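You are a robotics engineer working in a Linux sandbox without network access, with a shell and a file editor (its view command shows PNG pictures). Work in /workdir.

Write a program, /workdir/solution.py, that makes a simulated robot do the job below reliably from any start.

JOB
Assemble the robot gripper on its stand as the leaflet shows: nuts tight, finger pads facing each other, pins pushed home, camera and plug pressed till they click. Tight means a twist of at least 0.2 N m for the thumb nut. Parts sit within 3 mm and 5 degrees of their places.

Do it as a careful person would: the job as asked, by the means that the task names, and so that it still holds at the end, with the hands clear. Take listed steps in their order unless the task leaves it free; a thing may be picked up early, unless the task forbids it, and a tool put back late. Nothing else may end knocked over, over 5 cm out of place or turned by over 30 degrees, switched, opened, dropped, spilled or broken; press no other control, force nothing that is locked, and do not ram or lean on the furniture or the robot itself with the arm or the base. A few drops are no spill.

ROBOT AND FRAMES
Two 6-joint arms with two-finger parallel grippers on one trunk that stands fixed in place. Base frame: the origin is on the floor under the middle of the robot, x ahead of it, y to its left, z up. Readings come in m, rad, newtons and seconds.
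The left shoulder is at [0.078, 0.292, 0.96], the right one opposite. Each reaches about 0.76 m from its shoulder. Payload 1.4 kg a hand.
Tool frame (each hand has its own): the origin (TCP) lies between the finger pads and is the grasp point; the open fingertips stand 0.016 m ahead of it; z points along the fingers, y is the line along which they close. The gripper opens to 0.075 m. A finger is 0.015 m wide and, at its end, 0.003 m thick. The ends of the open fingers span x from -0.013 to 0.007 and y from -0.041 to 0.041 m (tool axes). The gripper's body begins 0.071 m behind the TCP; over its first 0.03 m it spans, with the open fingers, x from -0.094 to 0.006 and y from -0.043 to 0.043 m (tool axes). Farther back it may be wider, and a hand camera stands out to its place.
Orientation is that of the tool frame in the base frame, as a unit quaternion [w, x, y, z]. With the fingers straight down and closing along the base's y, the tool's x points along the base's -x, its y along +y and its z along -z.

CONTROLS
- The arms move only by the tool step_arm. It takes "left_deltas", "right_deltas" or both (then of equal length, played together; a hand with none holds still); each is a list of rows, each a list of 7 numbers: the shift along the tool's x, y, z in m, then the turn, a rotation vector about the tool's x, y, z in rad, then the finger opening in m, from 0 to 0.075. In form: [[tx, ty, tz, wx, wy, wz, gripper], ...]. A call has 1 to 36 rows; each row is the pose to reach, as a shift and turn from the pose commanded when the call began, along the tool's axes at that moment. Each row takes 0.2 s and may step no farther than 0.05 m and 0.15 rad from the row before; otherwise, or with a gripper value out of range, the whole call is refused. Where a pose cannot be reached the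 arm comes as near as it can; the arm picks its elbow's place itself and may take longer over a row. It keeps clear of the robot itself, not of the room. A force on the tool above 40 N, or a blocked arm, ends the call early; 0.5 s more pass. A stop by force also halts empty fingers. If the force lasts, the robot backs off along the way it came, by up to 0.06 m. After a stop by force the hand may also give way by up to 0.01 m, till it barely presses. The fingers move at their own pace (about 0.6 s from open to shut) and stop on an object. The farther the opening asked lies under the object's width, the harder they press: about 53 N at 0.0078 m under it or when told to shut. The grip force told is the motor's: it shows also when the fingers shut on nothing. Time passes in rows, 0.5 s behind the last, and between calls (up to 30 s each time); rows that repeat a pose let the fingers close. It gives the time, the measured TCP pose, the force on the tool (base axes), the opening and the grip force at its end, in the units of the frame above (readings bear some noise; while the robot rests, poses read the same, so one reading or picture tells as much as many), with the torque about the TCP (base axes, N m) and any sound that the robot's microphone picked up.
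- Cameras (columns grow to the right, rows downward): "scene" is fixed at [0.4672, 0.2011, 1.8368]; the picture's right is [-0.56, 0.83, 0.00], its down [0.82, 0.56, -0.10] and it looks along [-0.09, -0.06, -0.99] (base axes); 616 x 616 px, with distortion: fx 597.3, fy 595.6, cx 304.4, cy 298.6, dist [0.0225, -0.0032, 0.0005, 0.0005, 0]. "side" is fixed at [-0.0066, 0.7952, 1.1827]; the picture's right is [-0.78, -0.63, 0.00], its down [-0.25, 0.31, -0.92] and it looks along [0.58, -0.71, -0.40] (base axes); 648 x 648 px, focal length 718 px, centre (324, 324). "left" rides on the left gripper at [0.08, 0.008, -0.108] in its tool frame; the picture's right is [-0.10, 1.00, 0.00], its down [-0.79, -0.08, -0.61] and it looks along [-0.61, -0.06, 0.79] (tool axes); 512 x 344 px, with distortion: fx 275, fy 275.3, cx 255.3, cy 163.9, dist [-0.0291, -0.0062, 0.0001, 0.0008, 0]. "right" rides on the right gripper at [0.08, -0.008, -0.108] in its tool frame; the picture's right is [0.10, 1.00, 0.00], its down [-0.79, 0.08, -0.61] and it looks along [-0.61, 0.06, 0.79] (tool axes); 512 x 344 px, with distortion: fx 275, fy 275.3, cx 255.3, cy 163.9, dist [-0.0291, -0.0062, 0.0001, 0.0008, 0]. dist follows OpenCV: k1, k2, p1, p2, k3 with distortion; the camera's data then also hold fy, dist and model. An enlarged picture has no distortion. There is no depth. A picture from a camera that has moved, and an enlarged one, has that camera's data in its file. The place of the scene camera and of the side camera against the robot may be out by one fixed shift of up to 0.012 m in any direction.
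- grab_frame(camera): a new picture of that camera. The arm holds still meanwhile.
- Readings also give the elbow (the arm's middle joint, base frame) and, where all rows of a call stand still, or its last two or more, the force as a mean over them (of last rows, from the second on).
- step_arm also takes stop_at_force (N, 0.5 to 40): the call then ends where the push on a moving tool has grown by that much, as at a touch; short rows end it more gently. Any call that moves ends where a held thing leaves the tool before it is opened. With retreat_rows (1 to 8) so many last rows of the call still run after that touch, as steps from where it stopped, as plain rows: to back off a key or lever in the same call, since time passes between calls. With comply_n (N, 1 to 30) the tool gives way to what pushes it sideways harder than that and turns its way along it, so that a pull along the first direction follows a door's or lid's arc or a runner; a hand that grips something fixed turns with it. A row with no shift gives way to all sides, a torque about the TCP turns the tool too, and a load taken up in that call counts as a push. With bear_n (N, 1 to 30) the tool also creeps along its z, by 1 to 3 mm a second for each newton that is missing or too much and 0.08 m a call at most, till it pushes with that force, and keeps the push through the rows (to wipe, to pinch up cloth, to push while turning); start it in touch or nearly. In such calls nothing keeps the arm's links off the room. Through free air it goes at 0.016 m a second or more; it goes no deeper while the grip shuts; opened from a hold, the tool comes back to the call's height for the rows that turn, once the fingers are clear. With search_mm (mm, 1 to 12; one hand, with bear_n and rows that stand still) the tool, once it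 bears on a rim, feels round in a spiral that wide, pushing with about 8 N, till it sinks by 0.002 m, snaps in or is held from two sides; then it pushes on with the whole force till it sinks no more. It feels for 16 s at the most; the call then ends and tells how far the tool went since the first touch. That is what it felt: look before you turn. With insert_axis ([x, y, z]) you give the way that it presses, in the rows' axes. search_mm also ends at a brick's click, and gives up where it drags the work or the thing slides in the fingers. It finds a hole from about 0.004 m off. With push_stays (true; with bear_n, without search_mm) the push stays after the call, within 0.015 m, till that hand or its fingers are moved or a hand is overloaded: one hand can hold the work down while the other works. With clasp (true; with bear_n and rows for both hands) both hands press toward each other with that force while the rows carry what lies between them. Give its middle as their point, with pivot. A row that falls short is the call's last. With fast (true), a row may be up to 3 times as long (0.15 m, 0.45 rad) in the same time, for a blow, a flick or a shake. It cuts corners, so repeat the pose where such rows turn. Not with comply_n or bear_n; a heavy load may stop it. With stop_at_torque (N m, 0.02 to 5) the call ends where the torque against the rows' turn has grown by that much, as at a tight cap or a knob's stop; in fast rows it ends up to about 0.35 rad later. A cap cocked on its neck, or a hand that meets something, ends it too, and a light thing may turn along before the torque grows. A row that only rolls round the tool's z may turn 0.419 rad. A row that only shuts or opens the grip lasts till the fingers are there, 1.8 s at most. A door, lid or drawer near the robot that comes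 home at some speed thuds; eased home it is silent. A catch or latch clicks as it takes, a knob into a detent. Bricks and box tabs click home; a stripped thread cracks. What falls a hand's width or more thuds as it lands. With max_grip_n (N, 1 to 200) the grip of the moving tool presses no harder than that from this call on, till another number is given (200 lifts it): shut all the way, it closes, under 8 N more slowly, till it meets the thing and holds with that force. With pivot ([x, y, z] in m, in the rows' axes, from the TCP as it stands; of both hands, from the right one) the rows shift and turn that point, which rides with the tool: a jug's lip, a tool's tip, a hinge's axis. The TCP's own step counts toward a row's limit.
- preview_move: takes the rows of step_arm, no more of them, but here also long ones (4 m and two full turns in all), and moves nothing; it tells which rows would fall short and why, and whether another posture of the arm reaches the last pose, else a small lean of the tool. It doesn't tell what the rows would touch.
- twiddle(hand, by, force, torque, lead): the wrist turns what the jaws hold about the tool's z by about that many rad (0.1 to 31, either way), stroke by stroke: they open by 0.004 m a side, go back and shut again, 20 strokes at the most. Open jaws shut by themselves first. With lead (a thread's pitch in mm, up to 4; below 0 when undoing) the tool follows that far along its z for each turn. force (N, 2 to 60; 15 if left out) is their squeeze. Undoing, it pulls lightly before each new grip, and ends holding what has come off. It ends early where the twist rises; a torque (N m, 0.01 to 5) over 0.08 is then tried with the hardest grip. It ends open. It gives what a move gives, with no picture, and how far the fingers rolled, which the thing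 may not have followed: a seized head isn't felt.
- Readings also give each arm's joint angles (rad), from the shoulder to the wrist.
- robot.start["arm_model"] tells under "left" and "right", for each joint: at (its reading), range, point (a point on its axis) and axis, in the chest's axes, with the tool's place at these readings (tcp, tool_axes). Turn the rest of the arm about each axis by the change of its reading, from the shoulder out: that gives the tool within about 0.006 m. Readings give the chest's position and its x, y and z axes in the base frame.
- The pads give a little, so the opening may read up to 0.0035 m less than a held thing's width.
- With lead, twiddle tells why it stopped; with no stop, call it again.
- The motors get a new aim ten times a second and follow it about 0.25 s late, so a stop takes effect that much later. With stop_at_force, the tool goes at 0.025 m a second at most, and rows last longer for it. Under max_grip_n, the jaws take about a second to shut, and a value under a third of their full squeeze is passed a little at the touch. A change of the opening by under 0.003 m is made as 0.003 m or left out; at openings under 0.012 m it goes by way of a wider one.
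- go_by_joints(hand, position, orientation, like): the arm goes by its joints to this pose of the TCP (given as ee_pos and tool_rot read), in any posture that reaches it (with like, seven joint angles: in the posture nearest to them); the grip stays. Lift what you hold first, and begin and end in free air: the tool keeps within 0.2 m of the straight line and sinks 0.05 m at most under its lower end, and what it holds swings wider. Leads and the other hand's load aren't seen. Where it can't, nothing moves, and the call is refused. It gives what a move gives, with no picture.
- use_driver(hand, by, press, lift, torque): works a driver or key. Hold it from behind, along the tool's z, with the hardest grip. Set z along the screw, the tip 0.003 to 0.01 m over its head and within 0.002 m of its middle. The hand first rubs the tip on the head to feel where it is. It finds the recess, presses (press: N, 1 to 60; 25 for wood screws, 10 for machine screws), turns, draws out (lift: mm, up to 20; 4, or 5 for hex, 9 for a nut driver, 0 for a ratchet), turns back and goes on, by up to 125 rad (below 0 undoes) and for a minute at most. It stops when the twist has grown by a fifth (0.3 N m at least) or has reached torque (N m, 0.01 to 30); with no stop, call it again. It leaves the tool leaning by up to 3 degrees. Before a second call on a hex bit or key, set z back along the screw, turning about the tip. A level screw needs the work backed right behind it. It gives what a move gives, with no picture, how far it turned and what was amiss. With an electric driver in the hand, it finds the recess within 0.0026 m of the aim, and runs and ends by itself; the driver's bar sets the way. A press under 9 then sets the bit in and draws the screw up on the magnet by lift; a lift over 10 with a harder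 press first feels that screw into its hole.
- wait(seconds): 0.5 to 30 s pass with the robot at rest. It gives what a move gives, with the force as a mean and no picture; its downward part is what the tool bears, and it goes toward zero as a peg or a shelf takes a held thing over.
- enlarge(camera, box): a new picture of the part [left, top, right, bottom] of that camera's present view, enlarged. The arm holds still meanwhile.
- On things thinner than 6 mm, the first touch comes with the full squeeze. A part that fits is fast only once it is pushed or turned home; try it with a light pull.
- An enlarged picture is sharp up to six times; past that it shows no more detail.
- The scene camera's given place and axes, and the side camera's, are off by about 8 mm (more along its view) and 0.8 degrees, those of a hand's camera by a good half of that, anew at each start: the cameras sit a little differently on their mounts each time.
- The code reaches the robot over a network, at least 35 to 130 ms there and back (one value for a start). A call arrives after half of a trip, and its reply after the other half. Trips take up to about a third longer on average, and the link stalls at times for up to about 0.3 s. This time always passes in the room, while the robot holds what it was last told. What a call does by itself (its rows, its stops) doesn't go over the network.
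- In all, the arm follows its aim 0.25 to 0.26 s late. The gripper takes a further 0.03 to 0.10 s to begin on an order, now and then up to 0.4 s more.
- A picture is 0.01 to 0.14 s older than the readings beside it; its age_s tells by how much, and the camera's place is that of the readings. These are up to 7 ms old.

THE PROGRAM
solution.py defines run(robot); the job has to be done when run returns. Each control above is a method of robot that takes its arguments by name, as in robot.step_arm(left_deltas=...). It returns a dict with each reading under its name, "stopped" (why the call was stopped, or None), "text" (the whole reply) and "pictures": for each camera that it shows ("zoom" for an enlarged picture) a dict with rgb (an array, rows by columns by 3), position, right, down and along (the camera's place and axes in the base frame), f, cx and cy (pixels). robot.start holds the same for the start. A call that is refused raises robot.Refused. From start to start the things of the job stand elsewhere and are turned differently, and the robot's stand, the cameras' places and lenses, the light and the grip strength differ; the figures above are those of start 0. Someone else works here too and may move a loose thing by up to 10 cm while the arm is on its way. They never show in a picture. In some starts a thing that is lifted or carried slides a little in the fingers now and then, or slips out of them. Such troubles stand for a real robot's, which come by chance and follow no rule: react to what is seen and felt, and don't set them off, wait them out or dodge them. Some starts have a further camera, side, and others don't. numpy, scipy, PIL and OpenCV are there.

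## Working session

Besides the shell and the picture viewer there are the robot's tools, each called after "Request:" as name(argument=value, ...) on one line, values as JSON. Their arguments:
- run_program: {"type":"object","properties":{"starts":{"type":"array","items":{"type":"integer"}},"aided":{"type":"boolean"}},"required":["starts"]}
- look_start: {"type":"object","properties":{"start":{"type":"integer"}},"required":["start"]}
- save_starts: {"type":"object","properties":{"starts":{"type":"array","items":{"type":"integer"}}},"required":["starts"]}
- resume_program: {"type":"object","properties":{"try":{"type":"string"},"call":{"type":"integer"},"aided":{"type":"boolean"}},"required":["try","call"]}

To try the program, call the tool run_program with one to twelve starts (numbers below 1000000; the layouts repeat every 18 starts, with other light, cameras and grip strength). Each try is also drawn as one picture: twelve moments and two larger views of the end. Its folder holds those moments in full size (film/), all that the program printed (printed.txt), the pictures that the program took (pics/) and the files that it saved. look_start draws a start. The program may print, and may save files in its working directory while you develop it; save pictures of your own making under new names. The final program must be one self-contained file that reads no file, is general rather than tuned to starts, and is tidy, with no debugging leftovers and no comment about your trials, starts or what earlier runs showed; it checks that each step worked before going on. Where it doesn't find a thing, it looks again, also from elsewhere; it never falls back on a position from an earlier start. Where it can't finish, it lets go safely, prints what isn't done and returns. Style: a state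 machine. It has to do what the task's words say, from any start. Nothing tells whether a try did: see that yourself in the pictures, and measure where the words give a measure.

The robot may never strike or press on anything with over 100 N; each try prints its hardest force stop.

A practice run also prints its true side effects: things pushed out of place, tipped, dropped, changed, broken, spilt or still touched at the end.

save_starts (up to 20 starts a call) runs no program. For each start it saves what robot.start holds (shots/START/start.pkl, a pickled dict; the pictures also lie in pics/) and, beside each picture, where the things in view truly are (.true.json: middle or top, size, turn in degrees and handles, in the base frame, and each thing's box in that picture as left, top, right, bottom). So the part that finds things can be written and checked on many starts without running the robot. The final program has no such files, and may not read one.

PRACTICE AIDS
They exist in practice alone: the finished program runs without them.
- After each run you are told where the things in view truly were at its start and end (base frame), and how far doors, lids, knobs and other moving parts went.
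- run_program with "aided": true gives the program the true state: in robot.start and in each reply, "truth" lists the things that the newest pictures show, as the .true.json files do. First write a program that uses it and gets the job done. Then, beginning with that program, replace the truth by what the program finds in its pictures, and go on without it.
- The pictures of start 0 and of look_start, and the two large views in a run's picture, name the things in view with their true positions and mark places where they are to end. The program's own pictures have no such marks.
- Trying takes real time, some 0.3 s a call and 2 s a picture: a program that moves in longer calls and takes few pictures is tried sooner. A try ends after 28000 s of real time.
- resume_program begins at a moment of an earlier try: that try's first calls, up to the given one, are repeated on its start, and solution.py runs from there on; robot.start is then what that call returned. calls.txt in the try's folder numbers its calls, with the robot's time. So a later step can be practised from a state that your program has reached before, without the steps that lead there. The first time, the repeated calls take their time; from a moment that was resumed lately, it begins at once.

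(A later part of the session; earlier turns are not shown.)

View /workdir/v/a.png

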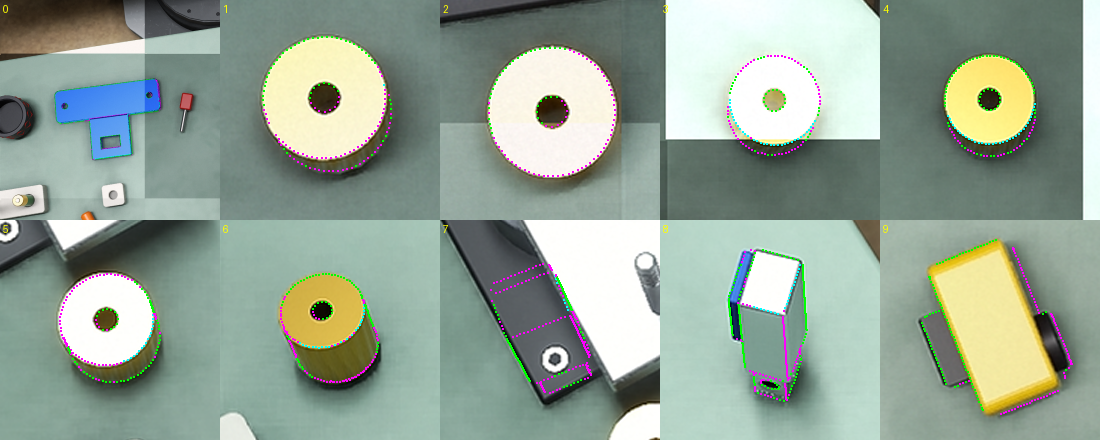

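```bash
cd /workdir && ls && wc -l src/*.py tools/* && cat exp.py && cat tools/build.sh
```

```text
__pycache__
data
exp.py
pics
runs
shots
solution.py
src
start0
tools
v
    76 src/a_geo.py
    67 src/b_kin.py
   182 src/c_model.py
   245 src/d_pic.py
   125 src/e_parts.py
   156 src/f_belief.py
   151 src/g_fit.py
   197 src/h_hand.py
   113 src/i_room.py
   217 src/j_world.py
   215 src/k_plan.py
    70 src/m_job.py
    82 src/z_dev.py
    72 tools/ba.py
    39 tools/ba5.py
     4 tools/build.sh
    31 tools/cal1.py
    43 tools/cal2.py
    34 tools/cal3.py
    26 tools/carve.py
    61 tools/dev.py
    60 tools/dims0.py
    42 tools/e1.py
    45 tools/e2.py
    23 tools/e3.py
    35 tools/e4.py
     4 tools/ed.py
    15 tools/explore_base.py
    24 tools/fing.py
    69 tools/fing2.py
    16 tools/lay.py
     3 tools/lg.sh
    16 tools/mont.py
     6 tools/ov.py
     6 tools/show_z.py
     8 tools/t_col.py
     8 tools/t_col2.py
    20 tools/t_find.py
    17 tools/t_kin.py
    11 tools/t_kin2.py
    13 tools/t_over.py
  2647 total
DEV['rec']=1
job=Job(robot);job.survey();report(job);save_state(job,'survey')
#!/bin/bash
cd /workdir
if [ "$1" = final ]; then cat src/[a-y]_*.py > solution.py; else cat src/[a-z]_*.py > solution.py; fi
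python3 -m py_compile solution.py && wc -l solution.py
```

```bash
cd /workdir && cat src/a_geo.py src/b_kin.py src/c_model.py
```

```text
import functools
import math

import cv2
import numpy as np
from scipy import ndimage
from scipy.spatial import ConvexHull
from scipy.spatial.transform import Rotation

MM = 0.001
DEG = math.pi / 180
EX, EY, EZ = np.eye(3)


# ---------------------------------------------------------------- poses (4 x 4 matrices)

def unit(v):
    v = np.asarray(v, float)
    return v / (np.linalg.norm(v) + 1e-12)


def rot(v):
    return cv2.Rodrigues(np.asarray(v, float).reshape(3, 1))[0]


def rotvec(R):
    return Rotation.from_matrix(R[:3, :3]).as_rotvec()


def angle(R):
    return math.acos(min(1.0, max(-1.0, (R[0, 0] + R[1, 1] + R[2, 2] - 1) / 2)))


def pose(p=(0, 0, 0), R=None):
    T = np.eye(4)
    T[:3, 3] = p
    if R is not None:
        T[:3, :3] = R
    return T


def turned(v, about=(0, 0, 0)):
    """The motion that turns by the rotation vector v about a point."""
    R = rot(v)
    return pose(np.asarray(about, float) - R @ np.asarray(about, float), R)


def inv(T):
    return pose(-T[:3, :3].T @ T[:3, 3], T[:3, :3].T)


def apply(T, X):
    return np.asarray(X, float) @ T[:3, :3].T + T[:3, 3]


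def between(A, B, s):
    """The pose a share s of the way from A to B."""
    return pose(A[:3, 3] + s * (B[:3, 3] - A[:3, 3]), A[:3, :3] @ rot(s * rotvec(A[:3, :3].T @ B[:3, :3])))


def wrap(a):
    return (a + math.pi) % (2 * math.pi) - math.pi


def heading(v):
    return math.atan2(v[1], v[0])


def quat(T):
    x, y, z, w = Rotation.from_matrix(T[:3, :3]).as_quat()
    return [float(w), float(x), float(y), float(z)]


def hand_down(yaw, lean=(0, 0)):
    """Tool axes with the fingers down and the camera trailing the heading `yaw`, then leant by a level rotation vector."""
    return rot([lean[0], lean[1], 0]) @ rot(EZ * yaw) @ np.diag([-1.0, 1.0, -1.0])


# ---------------------------------------------------------------- kinematics

class Kinematics:
    """Closed-form kinematics of one arm, with its sizes taken from the robot's arm model."""

    JOINTS = [0, 1, 3, 4, 5, 6]

    def __init__(self, model, chest):
        P = np.array(model["point"]) + chest
        A = np.array(model["axis"])
        at = np.array(model["at"])
        tool = np.array(model["tool_axes"]).T
        self.range = np.array(model["range"])[self.JOINTS]
        self.foot = P[0]
        self.side = float(np.sign(A[0][2]))
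        self.shoulder = (np.hypot(*(P[1] - P[0])[:2]), P[1][2])
        self.upper = np.linalg.norm(P[3] - P[1])
        self.fore = np.linalg.norm(P[4] - P[3])
        out = np.array([math.cos(self.side * at[0]), math.sin(self.side * at[0]), 0])
        self.crook = at[1] + at[3] - math.atan2((P[4] - P[3]) @ out, (P[4] - P[3])[2])
        wrist = P[5] + A[5] * ((P[6] - P[5]) @ A[5])
        self.link = np.linalg.norm(wrist - P[4])
        self.reach = tool.T @ (np.array(model["tcp"]) + chest - wrist)

    def frames(self, q):
        """Shoulder, elbow, wrist pitch point, wrist centre and tool pose for joint angles."""
        q0, q1, q2, q3, q4, q5 = np.moveaxis(np.asarray(q, float)[..., None], -2, 0)
        c, s = np.cos(self.side * q0), np.sin(self.side * q0)
        out, across = EX * c + EY * s, EY * c - EX * s

        def way(a):
            return out * np.sin(a) + EZ * np.cos(a)

        shoulder = np.array([*self.foot[:2], self.shoulder[1]]) + out * self.shoulder[0]
        elbow = shoulder + self.upper * way(q1)
        pitch = elbow + self.fore * way(q1 + q2 - self.crook)
        link, x = way(q1 + q2 + q3), way(q1 + q2 + q3 + math.pi / 2)
        wrist = pitch + self.link * link
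        z = link * np.sin(q4) + self.side * across * np.cos(q4)
        y = across * np.sin(q4) - self.side * link * np.cos(q4)
        c, s = np.cos(self.side * q5), np.sin(self.side * q5)
        T = np.zeros(z.shape[:-1] + (4, 4))
        T[..., :3, :3] = np.stack([c * x + s * y, c * y - s * x, z], -1)
        T[..., :3, 3], T[..., 3, 3] = wrist + T[..., :3, :3] @ self.reach, 1
        return shoulder, elbow, pitch, wrist, T

    def solve(self, T, offsets=0.0):
        """Joint angles for tool poses, and how far inside its limits the arm stays (rad; below 0: out of reach)."""
        R = T[..., :3, :3]
        wrist = T[..., :3, 3] - R @ self.reach - [*self.foot[:2], self.shoulder[1]]
        az = np.arctan2(wrist[..., 1], wrist[..., 0])
        c, s = np.cos(az), np.sin(az)
        total = np.arctan2(R[..., 0, 2] * c + R[..., 1, 2] * s, R[..., 2, 2]) % (2 * math.pi)
        q4 = np.arccos(np.clip(self.side * (R[..., 1, 2] * c - R[..., 0, 2] * s), -1, 1))
        r = np.hypot(wrist[..., 0], wrist[..., 1]) - self.shoulder[0] - self.link * np.sin(total)
        h = wrist[..., 2] - self.link * np.cos(total)
        k = (r * r + h * h - self.upper ** 2 - self.fore ** 2) / (2 * self.upper * self.fore)
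        bend = np.arccos(np.clip(k, -1, 1))
        q1 = np.arctan2(r, h) - np.arctan2(self.fore * np.sin(bend), self.upper + self.fore * np.cos(bend))
        q2 = bend + self.crook
        x = np.stack([c * np.cos(total), s * np.cos(total), -np.sin(total)], -1)
        q5 = self.side * np.arctan2(-(x * R[..., 1]).sum(-1), (x * R[..., 0]).sum(-1))
        q = np.stack([self.side * az, q1, q2, total - q1 - q2, q4, q5], -1) - offsets
        room = np.minimum(q - self.range[:, 0], self.range[:, 1] - q).min(-1)
        return q, np.minimum(room, np.where(k < 1, bend - 0.2, 0.8 - k))


# ---------------------------------------------------------------- shapes

COLOURS = ["table", "blue", "red", "yellow", "brass", "orange", "white", "black", "metal"]
TABLE, BLUE, RED, YELLOW, BRASS, ORANGE, WHITE, BLACK, METAL = range(9)
OUTLINE, CREASE, MARK = range(3)


class Shape:
    """A thing made of rounded boxes. Sizes are given in mm and kept in m.

    An edge sample is a row of `rows`: core point, tangent, the normals of the two faces that meet there, the
    radius that rounds it, whether it is a mark, its colour, its solid, and its weights as an outline and as a
    crease. A mark is a line drawn on one face; its second normal points away from the darker side.
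    """

    def __init__(self, step=1.0):
        self.step = step
        self.rows = np.zeros((0, 18))
        self.faces = np.zeros((0, 7))
        self.solids, self.boxes = [], []
        self.cloud = np.zeros((0, 3))

    def _edges(self, T, core, tangent, n1, n2, radius, colour, weights, mark=False):
        core = np.atleast_2d(core)
        R = T[:3, :3].T
        parts = [apply(T, core * MM)] + [np.broadcast_to(v, core.shape) @ R for v in (tangent, n1, n2)]
        rest = np.tile([radius * MM, mark, colour, len(self.solids) - 1, *weights], (len(core), 1))
        self.rows = np.vstack([self.rows, np.hstack(parts + [rest])])

    def _ring(self, a, b, corner):
        """Points and outward normals round a rectangle of half sizes a and b with round corners."""
        points, normals = [], []
        for k in range(4):
            n = rot(EZ * k * math.pi / 2) @ EX
            t = np.cross(EZ, n)
            out, half = (a, b - corner) if k % 2 == 0 else (b, a - corner)
            count = int(2 * half / self.step + 0.13)
            for s in (np.arange(count) + 0.5) / max(count, 1) * 2 - 1:
                points.append(n * out + t * half * s)
                normals.append(n)
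            count = max(int(corner * math.pi / 2 / self.step), 3) if corner > 1.9 else 0
            for s in (np.arange(count) + 0.5) / max(count, 1) * math.pi / 2:
                m = n * math.cos(s) + t * math.sin(s)
                points.append(n * (out - corner) + t * half + m * corner)
                normals.append(m)
        return np.array(points), np.array(normals)

    def box(self, size, at, colour, corner=0.0, fillet=0.0, R=None, ends=(1, 1), creases=(0, 0, 0)):
        """A box with its middle at `at`. `corner` rounds it about its z, `fillet` rounds its two ends.

        `ends` weighs the rims of its bottom and top as outlines; `creases` weighs them and its sides as inner edges.
        """
        a, b, c = np.array(size, float) / 2
        T = pose(np.array(at, float) * MM, R)
        corner = max(corner, fillet)
        turns = np.arange(16 if corner > 1.9 else 4) * (math.pi / 8 if corner > 1.9 else math.pi / 2)
        N = np.vstack([np.stack([np.cos(turns), np.sin(turns), 0 * turns], 1), EZ, -EZ])
        far = np.abs(N) @ [a - corner, b - corner, c] + corner * (N[:, 2] == 0)
        N = N @ T[:3, :3].T
        self.solids.append((N, far * MM + N @ T[:3, 3], T[:3, 3], math.sqrt(a * a + b * b + c * c) * MM))
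        self.boxes.append((inv(T), np.array([a - corner, b - corner, c]) * MM, corner * MM))
        P, n = self._ring(a, b, corner)
        for sign, weights in zip((-1, 1), zip(ends, creases)):
            if any(weights):
                self._edges(T, P - n * fillet + EZ * sign * (c - fillet), np.cross(EZ, n), EZ * sign, n, fillet, colour, weights)
        count = max(int(2 * (c - fillet) / self.step + 0.13), 1)
        z = ((np.arange(count) + 0.5) / count * 2 - 1) * (c - fillet)
        for sx, sy in ((1, 1), (1, -1), (-1, 1), (-1, -1)):
            core = np.stack([0 * z + sx * (a - corner), 0 * z + sy * (b - corner), z], 1)
            self._edges(T, core, EZ, EX * sx, EY * sy, corner, colour, (1, creases[2]))
        faces = [np.hstack([P + EZ * h, n]) for h in z[len(z) // 6::max(len(z) // 3, 1)]]
        for sign in (-1, 1):
            faces += [np.hstack([P * s + EZ * sign * c, 0 * P + EZ * sign])[::2] for s in (0.85, 0.6)]
        faces = np.vstack(faces)[::2]
        faces = np.hstack([apply(T, faces[:, :3] * MM), faces[:, 3:] @ T[:3, :3].T, 0 * faces[:, :1] + colour])
        self.faces = np.vstack([self.faces, faces])
        rim = np.vstack([P[::max(int(4 / self.step), 1)], P[::max(int(4 / self.step), 1)] * 0.5])
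        levels = np.linspace(-c, c, int(2 * c / 8) + 2)
        self.cloud = np.vstack([self.cloud] + [apply(T, (rim + EZ * h) * MM) for h in levels])
        return self

    def rod(self, width, low, high, colour, at=(0, 0), fillet=0.0, **more):
        return self.box((width, width, high - low), (*at, (low + high) / 2), colour, width / 2, fillet, **more)

    def mark(self, size, at, colour, corner=0.0, R=None, dark_inside=True):
        """The rim of a hole or a patch on a face of the last solid; the face looks along the mark's z."""
        P, n = self._ring(size[0] / 2, size[1] / 2, corner)
        self._edges(pose(np.array(at, float) * MM, R), P, np.cross(EZ, n), EZ, n if dark_inside else -n, 0, colour,
                    (1, 1), True)
        return self

    def patch(self, size, at, colour, R):
        """A light patch on a face of the last solid."""
        T = pose(np.array(at, float) * MM, R)
        spots = np.stack(np.meshgrid(np.linspace(-0.45, 0.45, 12), np.linspace(-0.4, 0.4, 6), [0]), -1).reshape(-1, 3)
        under = (np.abs(apply(inv(T), self.faces[:, :3])) < np.array([*size, 2]) * MM / 2).all(1)
        faces = np.hstack([apply(T, spots * [*size, 0] * MM), 0 * spots + R[:, 2], 0 * spots[:, :1] + colour])
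        self.faces = np.vstack([self.faces[~under], faces])
        return self.mark(size, at, colour, R=R, dark_inside=False)

    def line(self, a, b, facing, outward):
        """A straight dark outline from a to b that shows from the side `facing`."""
        a, b = np.array(a, float), np.array(b, float)
        count = max(int(np.linalg.norm(b - a) / self.step), 2)
        core = a + (b - a) * np.linspace(0.12, 0.88, count)[:, None]
        self._edges(pose(), core, unit(b - a), unit(facing), unit(outward), 0, BLACK, (1, 1), True)
        return self

    def hole(self, width, at, colour, **more):
        return self.mark((width, width), at, colour, width / 2, **more)

    def distance(self, X):
        """How far points given in its frame lie outside the shape."""
        out = np.full(len(X), np.inf)
        for into, half, corner in self.boxes:
            x, y, z = (np.abs(apply(into, X)) - half).T
            flat = np.hypot(x.clip(0), y.clip(0)) + np.maximum(x, y).clip(None, 0) - corner
            out = np.minimum(out, np.hypot(flat.clip(0), z.clip(0)) + np.maximum(flat, z).clip(None, 0))
        return out


def hull(points):
    """The convex solid round some points."""
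    planes = np.unique(ConvexHull(points).equations.round(6), axis=0)
    middle = points.mean(0)
    return planes[:, :3], -planes[:, 3], middle, np.linalg.norm(points - middle, axis=1).max()


def hidden(points, eye, solids, own=None, margin=-0.25 * MM):
    """Which points lie behind one of the convex solids (normals, offsets, middle, radius) as seen from `eye`."""
    out = np.zeros(len(points), bool)
    ray = eye - points
    length = np.linalg.norm(ray, axis=1) + 1e-9
    for k, (N, far, middle, radius) in enumerate(solids):
        to = middle - points
        miss = (to * to).sum(1) - ((to * ray).sum(1) / length) ** 2
        near = np.flatnonzero((miss < (radius + abs(margin)) ** 2) & ~out & (True if own is None else own != k))
        if len(near):
            gap, rate = far + margin - points[near] @ N.T, ray[near] @ N.T
            s = gap / np.where(np.abs(rate) < 1e-12, 1e-12, rate)
            enter = np.where(rate < 0, s, 0).max(1)
            leave = np.where(rate >= 0, s, 1).min(1)
            out[near] = enter < leave
    return out


def moved(solids, T):
    R, p = T[:3, :3], T[:3, 3]
    return [(N @ R.T, far + N @ R.T @ p, R @ middle + p, radius) for N, far, middle, radius in solids]


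def visible_edges(shape, eye, blockers, skip):
    """The edge samples that show from `eye`, all in the shape's frame: point, tangent, outward way, kind, colour, weight."""
    rows = shape.rows[::skip]
    core, tangent, n1, n2 = rows[:, 0:3], rows[:, 3:6], rows[:, 6:9], rows[:, 9:12]
    radius, mark = rows[:, 12:13], rows[:, 13] > 0
    view = eye - core
    view /= np.linalg.norm(view, axis=1, keepdims=True)
    f1, f2 = (n1 * view).sum(1), (n2 * view).sum(1)
    outline = ~mark & (f1 * f2 <= 0)
    weight = np.where(outline, rows[:, 16], rows[:, 17])
    keep = (weight > 0) & (outline | (mark & (f1 > 0.25)) | (~mark & (f1 > 0.02) & (f2 > 0.02)))
    across = np.cross(tangent, view)
    size = np.linalg.norm(across, axis=1, keepdims=True)
    keep &= size[:, 0] > 0.2
    across *= np.sign((across * np.where(mark[:, None], n2, n1 + n2)).sum(1, keepdims=True)) / (size + 1e-9)
    points = core + radius * np.where(outline[:, None], across, (n1 + n2) * math.sqrt(0.5))
    keep = np.flatnonzero(keep)
    keep = keep[~hidden(points[keep] + 0.3 * MM * across[keep] * outline[keep, None], eye,
                        shape.solids, rows[keep, 15].astype(int), -0.1 * MM)]
    keep = keep[~hidden(points[keep], eye, blockers, None, 0.0)]
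    kind = np.where(outline, OUTLINE, np.where(mark, MARK, CREASE))
    return points[keep], tangent[keep], across[keep], kind[keep], rows[keep, 14].astype(int), weight[keep]


def in_the_way(solids, middle, radius):
    """Those solids that may hide a ball from an eye at the origin."""
    far = np.linalg.norm(middle)
    return [solid for solid in solids if (along := solid[2] @ middle / far) < far + radius + solid[3]
            and np.linalg.norm(solid[2] - along * middle / far) < solid[3] + 1.2 * radius * max(along + solid[3], 0) / far]
```

```bash
cd /workdir && cat src/d_pic.py src/e_parts.py
```

```text
# ---------------------------------------------------------------- pictures

BORDER = 30


def ramp(x, low, high):
    return np.clip((x - low) / (high - low), 0, 1)


def tints(rgb):
    """How green, how warm and how light each colour value is."""
    logs = np.log(rgb + 6)
    return logs[..., 1] - (logs[..., 0] + logs[..., 2]) / 2, logs[..., 0] - logs[..., 2], rgb.mean(-1)


def colour_shares(rgb, table):
    """How much each colour value looks like each of COLOURS, given the tints of the bench top."""
    green, warm, light = tints(rgb)
    fade = light / (light + 6)
    green, warm = green - (table[0] - 0.1) * fade, warm - (table[1] + 0.06) * fade
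    hue = green / warm.clip(0.1)
    top = ramp(green, 0.035, 0.06) * ramp(green, 0.4, 0.25) * ramp(light, 12, 25)
    top = top * ramp(warm - green, 0.04, -0.04) * ramp(warm, -0.45, -0.3)
    gold = ramp(warm, 0.12, 0.35) * ramp(hue, 0.12, 0.22)
    red = ramp(warm, 0.25, 0.5) * ramp(hue, -0.12, -0.28)
    orange = ramp(warm, 0.45, 0.75) * ramp(hue, 0.24, 0.14) * ramp(hue, -0.26, -0.14)
    plain = (1 - top) * ramp(np.abs(warm), 0.5, 0.3)
    return np.stack([top, ramp(-warm, 0.35, 0.6), red, gold, np.maximum(gold, 0.6 * ramp(light, 215, 240)), orange,
                     plain * ramp(light / table[2], 0.4, 0.8), plain * ramp(light / table[2], 1.05, 0.7),
                     np.maximum(plain, 0.5 * top)])


class Picture:
    """A picture without distortion. Pixel (0, 0) is the middle of the first pixel."""

    def __init__(self, shot):
        rgb = np.ascontiguousarray(shot["rgb"])
        self.f, self.centre = float(shot["f"]), np.array([shot["cx"], shot["cy"]], float) - 0.5
        self.size = np.array(rgb.shape[1::-1])
        if any(shot.get("dist", ())):
            given = np.array([[self.f, 0, self.centre[0]], [0, shot["fy"], self.centre[1]], [0, 0, 1]])
            wanted = np.array([[self.f, 0, self.centre[0]], [0, self.f, self.centre[1]], [0, 0, 1]])
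            maps = cv2.initUndistortRectifyMap(given, np.array(shot["dist"], float), None, wanted,
                                               tuple(int(n) for n in self.size), cv2.CV_32FC1)
            rgb = cv2.remap(rgb, *maps, cv2.INTER_CUBIC, borderMode=cv2.BORDER_REPLICATE)
        U, _, V = np.linalg.svd(np.array([shot["right"], shot["down"], shot["along"]]).T)
        self.told = pose(shot["position"], U @ V)
        self.raw = rgb
        self.rgb = cv2.GaussianBlur(rgb.astype(np.float32), (0, 0), 0.6)
        self.table = [0.11, -0.03, 155.0]
        self._maps = {}

    def read_table(self, spots):
        """Take the bench top's tints from pixels of which most show it; tells whether there were enough."""
        spots = spots[self.inside(spots, 2)]
        if len(spots) < 60:
            return False
        green, warm, light = tints(self.sample(spots[:, None], cv2.blur(self.rgb, (5, 5)))[:, 0])
        likely = (light > 50) & (green > 0.02) & (green < 0.3) & (np.abs(warm) < 0.45)
        if likely.sum() < max(50, 0.3 * len(spots)):
            return False
        likely &= green > np.percentile(green[likely], 70) - 0.04
        self.table = [float(np.median(tint[likely])) for tint in (green, warm, light)]
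        return True

    def pixels(self, X):
        """Where points given in the camera's frame show."""
        return X[..., :2] / np.maximum(X[..., 2:], 1e-3) * self.f + self.centre

    def ray(self, uv):
        uv = (np.asarray(uv, float) - self.centre) / self.f
        return np.concatenate([uv, np.ones_like(uv[..., :1])], -1)

    def inside(self, uv, margin=0):
        return ((uv >= margin) & (uv <= self.size - 1 - margin)).all(-1)

    def sample(self, uv, image=None):
        flat = uv.reshape(len(uv), -1, 2).astype(np.float32)
        image = self.rgb if image is None else image
        out = cv2.remap(image, flat, None, cv2.INTER_LINEAR, borderMode=cv2.BORDER_REPLICATE)
        return out.reshape(uv.shape[:-1] + image.shape[2:])

    def maps(self, shrink):
        """At 1 / shrink of the size, with a border: a map for each colour, then for edges in six directions."""
        if shrink not in self._maps:
            small = cv2.resize(self.rgb, None, fx=1 / shrink, fy=1 / shrink, interpolation=cv2.INTER_AREA)
            logs = np.log(small + 15)
            light = logs.mean(2, keepdims=True)
            both = np.concatenate([light, 1.5 * (logs - light)], 2)
            gx, gy = cv2.Sobel(both, cv2.CV_32F, 1, 0) / 4, cv2.Sobel(both, cv2.CV_32F, 0, 1) / 4
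            xx, xy, yy = (gx * gx).sum(2), (gx * gy).sum(2), (gy * gy).sum(2)
            strength = (xx + yy) / (xx + yy + 0.15 ** 2) / (xx + yy + 1e-9)
            edges = [cv2.GaussianBlur(strength * ((xx - yy) * math.cos(2 * a) + 2 * xy * math.sin(2 * a)), (0, 0), 0.7)
                     for a in np.arange(6) * math.pi / 6]
            maps = np.concatenate([colour_shares(small, self.table), edges]).astype(np.float32)
            self._maps[shrink] = np.pad(maps, ((0, 0), (BORDER, BORDER), (BORDER, BORDER)))
        return self._maps[shrink]


class Sight:
    """One shape as one picture should show it, for its pose M in the camera's frame."""

    def __init__(self, picture, shape, M, blockers=(), spacing=3.0):
        self.picture, self.shape = picture, shape
        self.eye = inv(M)[:3, 3]
        self.blockers = moved(blockers, inv(M))
        self.scale = picture.f / max(apply(M, shape.rows[::20, :3].mean(0))[2], 0.05)
        skip = max(int(spacing / (shape.step * MM * self.scale)), 1)
        X, tangent, across, kind, colour, weight = visible_edges(shape, self.eye, self.blockers, skip)
        C = apply(M, X)
        keep = (C[:, 2] > 0.02) & picture.inside(picture.pixels(C), 3)
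        self.framed = keep.mean() if len(keep) else 0.0
        self.X, self.kind, self.colour, self.weight = X[keep], kind[keep], colour[keep], weight[keep]
        self.tangent, self.across = tangent[keep], across[keep]
        self.length = skip * shape.step * MM
        self.found = None

    def project(self, M):
        """Pixels of the edge samples, and the edges' outward normals in the picture."""
        C = apply(M, self.X)
        uv = self.picture.pixels(C)
        along = self.picture.pixels(C + 1e-4 * self.tangent @ M[:3, :3].T) - uv
        out = self.picture.pixels(C + 1e-4 * self.across @ M[:3, :3].T) - uv
        n = along[:, ::-1] * [1, -1]
        n *= np.sign((n * out).sum(1, keepdims=True)) / (np.linalg.norm(n, axis=1, keepdims=True) + 1e-12)
        return uv, n

    def paint(self, M):
        """Pixels on the faces that show, and the colours that they should have."""
        faces = self.shape.faces
        view = self.eye - faces[:, :3]
        faces = faces[(faces[:, 3:6] * view).sum(1) > 0.2 * np.linalg.norm(view, axis=1)]
        faces = faces[::max(len(faces) // 150, 1)]
        faces = faces[~hidden(faces[:, :3] + faces[:, 3:6] * 0.4 * MM, self.eye, self.shape.solids + self.blockers)]
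        spots = self.picture.pixels(apply(M, faces[:, :3]))
        shown = self.picture.inside(spots)
        return spots[shown], faces[shown, 6].astype(int)

    def likeness(self, M):
        """How well the colours fit, each colour that shows counting about alike."""
        spots, tint = self.paint(M)
        if not len(spots):
            return 0.0
        share = colour_shares(self.picture.sample(spots[:, None])[:, 0], self.picture.table)[tint, np.arange(len(tint))]
        weight = 1 / np.sqrt(np.bincount(tint)[tint] + 4) * np.where(tint == METAL, 0.5, 1)
        return float(share @ weight / weight.sum())

    def motion(self, M):
        """For each sample: how its two pixel numbers change with a small shift and turn of the shape."""
        C = apply(M, self.X)
        rows = np.concatenate([np.broadcast_to(np.eye(2), (len(C), 2, 2)), -C[:, :2, None] / C[:, 2:, None]], 2)
        push = rows * self.picture.f / C[:, 2:, None] @ M[:3, :3]
        return np.concatenate([push, np.cross(self.X[:, None], push)], 2)

    def probes(self, M, shrink):
        """Places, map numbers and weights whose weighted sum of map values tells how well the shape fits."""
        uv, n = self.project(M)
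        way = np.round(np.arctan2(n[:, 1], n[:, 0]) / (math.pi / 6)).astype(int) % 6
        spots, tint = self.paint(M)
        rim = (self.kind == OUTLINE) & (self.colour != METAL)
        return (np.vstack([uv, spots, uv[rim] + n[rim] * 2.0 * shrink]),
                np.concatenate([way + len(COLOURS), tint, self.colour[rim]]),
                np.concatenate([1.5 * self.weight / max(self.weight.sum(), 1), np.full(len(spots), 0.6 / max(len(spots), 1)),
                                np.full(rim.sum(), -0.4 / max(len(uv), 1))]))

    def look(self, M, reach):
        """Look for picture edges up to `reach` pixels to both sides of each sample."""
        uv, n = self.project(M)
        if not len(uv):
            self.found = uv, n, np.zeros((0, 1)), np.zeros((0, 1))
            return
        steps = np.arange(-int(reach) - 4, int(reach) + 5)
        line = uv[:, None] + steps[:, None] * n[:, None]
        side = n[:, None, ::-1] * [1, -1]
        profile = sum(self.picture.sample(line + k * side) for k in (-1.5, 0, 1.5)) / 3
        change = profile[:, 2:] - profile[:, :-2]
        mean = cv2.blur(profile, (9, 1))[:, 1:-1] + 15
        tone = mean / np.linalg.norm(mean, axis=2, keepdims=True)
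        lighter = (change * tone).sum(2)
        tinted = (change * change).sum(2) - lighter ** 2
        power = np.sqrt(lighter ** 2 + 4 * tinted.clip(0)) / np.linalg.norm(mean, axis=2)
        before, here, after = power[:, 2:-4], power[:, 3:-3], power[:, 4:-2]
        offset = steps[4:-4] + 0.5 * (before - after) / np.minimum(before - 2 * here + after, -1e-6)
        merit = here ** 2 / (here ** 2 + 0.07 ** 2) * (1 + 0.5 * here.clip(0, 0.6)) / 1.3
        shares = colour_shares(profile, self.picture.table)
        share = shares[self.colour, np.arange(len(uv))]
        inner, outer = share[:, 2:-6], share[:, 6:-2]
        outline, mark = (self.kind == OUTLINE)[:, None], (self.kind == MARK)[:, None]
        leaves_table = (shares[TABLE, :, 7:-1] - shares[TABLE, :, 1:-7]).clip(0) * outline * ramp(here, 0.015, 0.04)
        merit = (merit + 0.75 * (1 - merit) * leaves_table) * ((here > before) & (here >= after))
        vivid = ((self.colour > TABLE) & (self.colour < WHITE))[:, None]
        plain = ((self.colour == WHITE) | (self.colour == BLACK))[:, None]
        merit = merit * np.where(outline & vivid, (0.15 + 0.85 * inner) * (1 - 0.6 * outer), 1)
        merit = merit * np.where(outline & plain, (0.4 + 0.6 * inner) * (1 - 0.4 * outer), 1)
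        merit = merit * np.where(mark & (lighter[:, 3:-3] < 0), 0.3, 1) * self.picture.inside(line[:, 4:-4], 2)
        best = np.argsort(-merit, 1)[:, :4]
        self.found = uv, n, np.take_along_axis(offset, best, 1).clip(-99, 99), np.take_along_axis(merit, best, 1)

    def misses(self, M, width):
        """For each sample: how far the likeliest picture edge lies from it (pixels), and its weight."""
        uv, n, offset, merit = self.found
        miss = offset - ((self.picture.pixels(apply(M, self.X)) - uv) * n).sum(1, keepdims=True)
        weight = merit / (1 + (miss / width) ** 2) ** 2
        pick = weight.argmax(1)[:, None]
        return np.take_along_axis(miss, pick, 1)[:, 0], np.take_along_axis(weight, pick, 1)[:, 0]

    def support(self, M, width):
        """The share of the edges that the picture bears out."""
        return float(self.misses(M, width)[1] @ self.weight / max(self.weight.sum(), 1)) if len(self.X) else 0.0

    def equations(self, M, width):
        """Normal equations for a small shift and turn of the shape in its own frame."""
        if len(self.X) < 4:
            return np.zeros((6, 6)), np.zeros(6)
        miss, weight = self.misses(M, width)
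        J = (self.found[1][:, :, None] * self.motion(M)).sum(1)
        noise = (0.15 * MM * self.scale) ** 2 + 0.3 ** 2 + (0.25 * width) ** 2
        weight = weight * self.weight / noise * min(self.length / (6 * MM), 1)
        return (J * weight[:, None]).T @ J, J.T @ (weight * miss)


def nudge(T, d):
    """The pose T shifted and turned by the six numbers d in its own frame."""
    return T @ pose(d[:3], rot(d[3:6]))


def adjoint(T):
    """Carries a small motion given in the frame T over to T's parent frame."""
    R, (x, y, z) = T[:3, :3], T[:3, 3]
    A = np.zeros((6, 6))
    A[:3, :3] = A[3:, 3:] = R
    A[:3, 3:] = np.array([[0, -z, y], [z, 0, -x], [-y, x, 0]]) @ R
    return A


def shift_scores(picture, probes, reach, shrink):
    """The score of a set of probes for each shift of the picture within `reach` steps of `shrink` pixels."""
    maps = picture.maps(shrink)
    uv, layer, weight = probes
    at = np.round((uv + 0.5) / shrink - 0.5).astype(int) + BORDER - reach
    good = (at >= 0).all(1) & (at[:, 0] < maps.shape[2] - 2 * reach) & (at[:, 1] < maps.shape[1] - 2 * reach)
    windows = np.lib.stride_tricks.sliding_window_view(maps, (2 * reach + 1,) * 2, (1, 2))
    return np.tensordot(weight[good].astype(np.float32), windows[layer[good], at[good, 1], at[good, 0]], 1)


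# ---------------------------------------------------------------- the parts

BENCH = 0.72
FRONT = rot(EX * math.pi / 2)


class Kind:
    """One kind of part: its shape, the axes that can point up at rest, and where it can be gripped.

    `spin` tells how many turns about its z leave it looking the same (0: it is round). A grip is the closing
    axis, the width there (mm), the middle of the grip (mm) and how much less it is liked.
    """

    def __init__(self, name, shape, colour, count, spin, rests, rare_rests=(), grips=(), set_downs=()):
        self.name, self.shape, self.colour, self.count, self.spin = name, shape, colour, count, spin
        self.rests, self.rare_rests, self.grips = list(rests), list(rare_rests), list(grips)
        self.set_downs, self.grasps = list(set_downs or rests), None
        low, high = shape.cloud.min(0), shape.cloud.max(0)
        self.middle, self.size = (low + high) / 2, high - low
        self.radius = np.linalg.norm(self.size) / 2

    def resting(self, up, yaw, spot):
        """The pose on the bench with the axis `up` upward and the middle over `spot`."""
        tip = np.cross(up, EZ)
        R = rot(EZ * yaw) @ rot(unit(tip) * math.acos(up[2]) if tip.any() else EX * math.acos(up[2]))
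        middle = R @ self.middle
        return pose([spot[0] - middle[0], spot[1] - middle[1], BENCH - (self.shape.cloud @ R[2]).min()], R)

    def twins(self):
        """The turns about its z that change nothing."""
        count = self.spin or 24
        return [turned(EZ * 2 * math.pi * k / count) for k in range(count)]


PLATE = dict(ends=(0.3, 1), creases=(0, 1, 0))


def stand_shape():
    shape = Shape(1.5).box((110, 80, 6), (0, 0, 3), BLACK, fillet=0.8, ends=(0.5, 1))
    for x, y in ((1, 1), (1, -1), (-1, 1), (-1, -1)):
        shape.hole(7.5, (46.2 * x, 31 * y, 6.2), METAL, dark_inside=False)
    shape.rod(57.5, 6, 25, BLACK, ends=(0, 0.5))
    shape.box((140, 43.8, 9.8), (0, 0, 36.9), METAL, fillet=0.6, ends=(0.6, 1), creases=(0, 0.6, 0))
    for x in (-57, 57):
        shape.rod(5.8, 41.8, 83.7, METAL, at=(x, 0), fillet=1.2, ends=(0, 1))
    return shape


def spacer_shape():
    shape = Shape(1.5).box((140, 44, 12), (0, 0, 6), WHITE, 6.4, 0.4, **PLATE)
    return shape.hole(6, (-57, 0, 11.2), WHITE).hole(6, (57, 0, 11.2), WHITE)


def bracket_shape():
    shape = Shape(1.5).box((140, 44, 10), (0, 0, 5), BLUE, 6.4, 0.6, ends=(0.6, 1), creases=(0, 0.4, 0))
    shape.hole(7.6, (-57, 0, 10), BLUE).hole(7.6, (57, 0, 10), BLUE)
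    shape.box((51.4, 54.7, 10), (0, -48.35, 5), BLUE, ends=(0.6, 1), creases=(0, 0.4, 0))
    return shape.mark((26, 16), (0, -56, 10), BLUE)


def body_shape():
    shape = Shape(1.5).box((140, 44, 7.7), (0, 0, 3.85), BLACK, 6.2, 0.6)
    shape.hole(7.4, (-57, 0, 7.7), BLACK).hole(7.4, (57, 0, 7.7), BLACK)
    shape.box((57.6, 44, 42), (0, 0, 25), BLACK, fillet=3.8, ends=(0, 1))
    shape.patch((44.6, 20.7), (0, -22.1, 26.6), WHITE, FRONT)
    for x in (-17, 17):
        shape.box((20.1, 29.9, 20), (x, 0, 56), METAL, fillet=0.3, creases=(0, 0.4, 0.3))
        shape.mark((10.4, 14.6), (x, 0, 66), METAL).hole(4.8, (x, -15, 57.1), METAL, R=FRONT)
    return shape


def nut_shape():
    shape = Shape().rod(19.6, 0, 5, BRASS, ends=(0.5, 0))
    return shape.rod(25.5, 5, 26, BRASS, creases=(0.3, 0.6, 0)).hole(6, (0, 0, 26), BRASS)


def finger_shape():
    shape = Shape().box((10.1, 13.9, 19.8), (0, 0, 9.9), METAL, fillet=0.6, ends=(1, 0), creases=(0.2, 0, 0.2))
    shape.hole(5.8, (0, -7, 10), METAL, R=FRONT).hole(5.8, (0, 7, 10), METAL, R=FRONT.T)
    shape.box((13.8, 18.1, 48.2), (0, 0, 43.9), METAL, fillet=1.2, creases=(0.1, 0.5, 0.2))
    return shape.box((4, 16.7, 27), (7.9, 0, 53.5), BLUE, fillet=0.8)


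def pin_shape():
    return Shape().box((15, 15, 22), (0, 0, 41), RED, fillet=2.5).rod(4.9, 0, 30, METAL, fillet=0.8, ends=(1, 0))


def camera_shape():
    shape = Shape().box((24.2, 14.6, 8), (0, 0, -4), BLACK, fillet=1.0, ends=(1, 0))
    shape.box((52, 32, 28), (0, 0, 14), YELLOW, fillet=3.3).hole(11, (14, 0, 28), YELLOW)
    return shape.rod(19.6, 28, 31.7, BLACK, at=(-11, 0), fillet=0.6)


def plug_shape():
    shape = Shape().rod(9.9, 0, 9, METAL, fillet=0.8, ends=(1, 0)).rod(15, 9, 19, METAL, fillet=0.3)
    return shape.rod(13.8, 19, 33, ORANGE, fillet=3.4, ends=(0, 1))


def tray_shape():
    shape = Shape(1.5).box((170, 44, 12), (0, 0, 6), WHITE, 4, 0.6, **PLATE).mark((26, 16), (36, 0, 12), WHITE)
    return shape.mark((11.5, 15.5), (-66, 0, 12), WHITE).mark((11.5, 15.5), (-22, 0, 12), WHITE)


def holder_shape():
    return Shape().box((28, 28, 10), (0, 0, 5), WHITE, 4, 0.6, **PLATE).hole(11.5, (0, 0, 10), WHITE)


STAND = Kind("stand", stand_shape(), METAL, 1, 2, [EZ])
TRAY = Kind("tray", tray_shape(), WHITE, 1, 1, [EZ])
HOLDER = Kind("holder", holder_shape(), WHITE, 1, 4, [EZ])
SPACER = Kind("spacer plate", spacer_shape(), WHITE, 1, 2, [EZ], [EY], [(EY, 44, (0, 0, 6), 0), (EY, 44, (25, 0, 6), 0.5)])
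BRACKET = Kind("camera bracket", bracket_shape(), BLUE, 1, 1, [EZ], [],
               [(EY, 44, (40, 0, 5), 0), (EY, 44, (-40, 0, 5), 0), (EX, 52, (0, -38, 5), 0.5)])
BODY = Kind("gripper body", body_shape(), BLACK, 1, 1, [EZ], [EY, -EY],
            [(EY, 44, (0, 0, 34), 0), (EX, 58, (0, 0, 34), 0.2)])
NUT = Kind("thumb nut", nut_shape(), BRASS, 2, 0, [EZ], [-EZ, EY], [(EX, 26, (0, 0, 16), 0)])
FINGER = Kind("padded finger", finger_shape(), BLUE, 2, 1, [EZ, EY, -EY, EX], [-EZ, -EX],
              [(EY, 18, (0, 0, 56), 0), (EX, 17, (1.5, 0, 57), 0.2)], [EZ, EY, -EY])
PIN = Kind("lock pin", pin_shape(), RED, 2, 4, [EY], [-EZ], [(EX, 15, (0, 0, 43), 0)])
CAMERA = Kind("wrist camera", camera_shape(), YELLOW, 1, 1, [EY, -EY], [EZ, EX, -EX],
              [(EX, 52, (0, 0, 14), 0), (EY, 32, (0, 0, 15), 0)])
PLUG = Kind("link plug", plug_shape(), ORANGE, 1, 0, [EY], [EZ, -EZ], [(EX, 14.5, (0, 0, 22), 0)])
LOOKALIKES = [[BRACKET], [BODY], [TRAY, SPACER], [CAMERA], [PIN], [HOLDER, NUT], [PLUG], [FINGER]]
```

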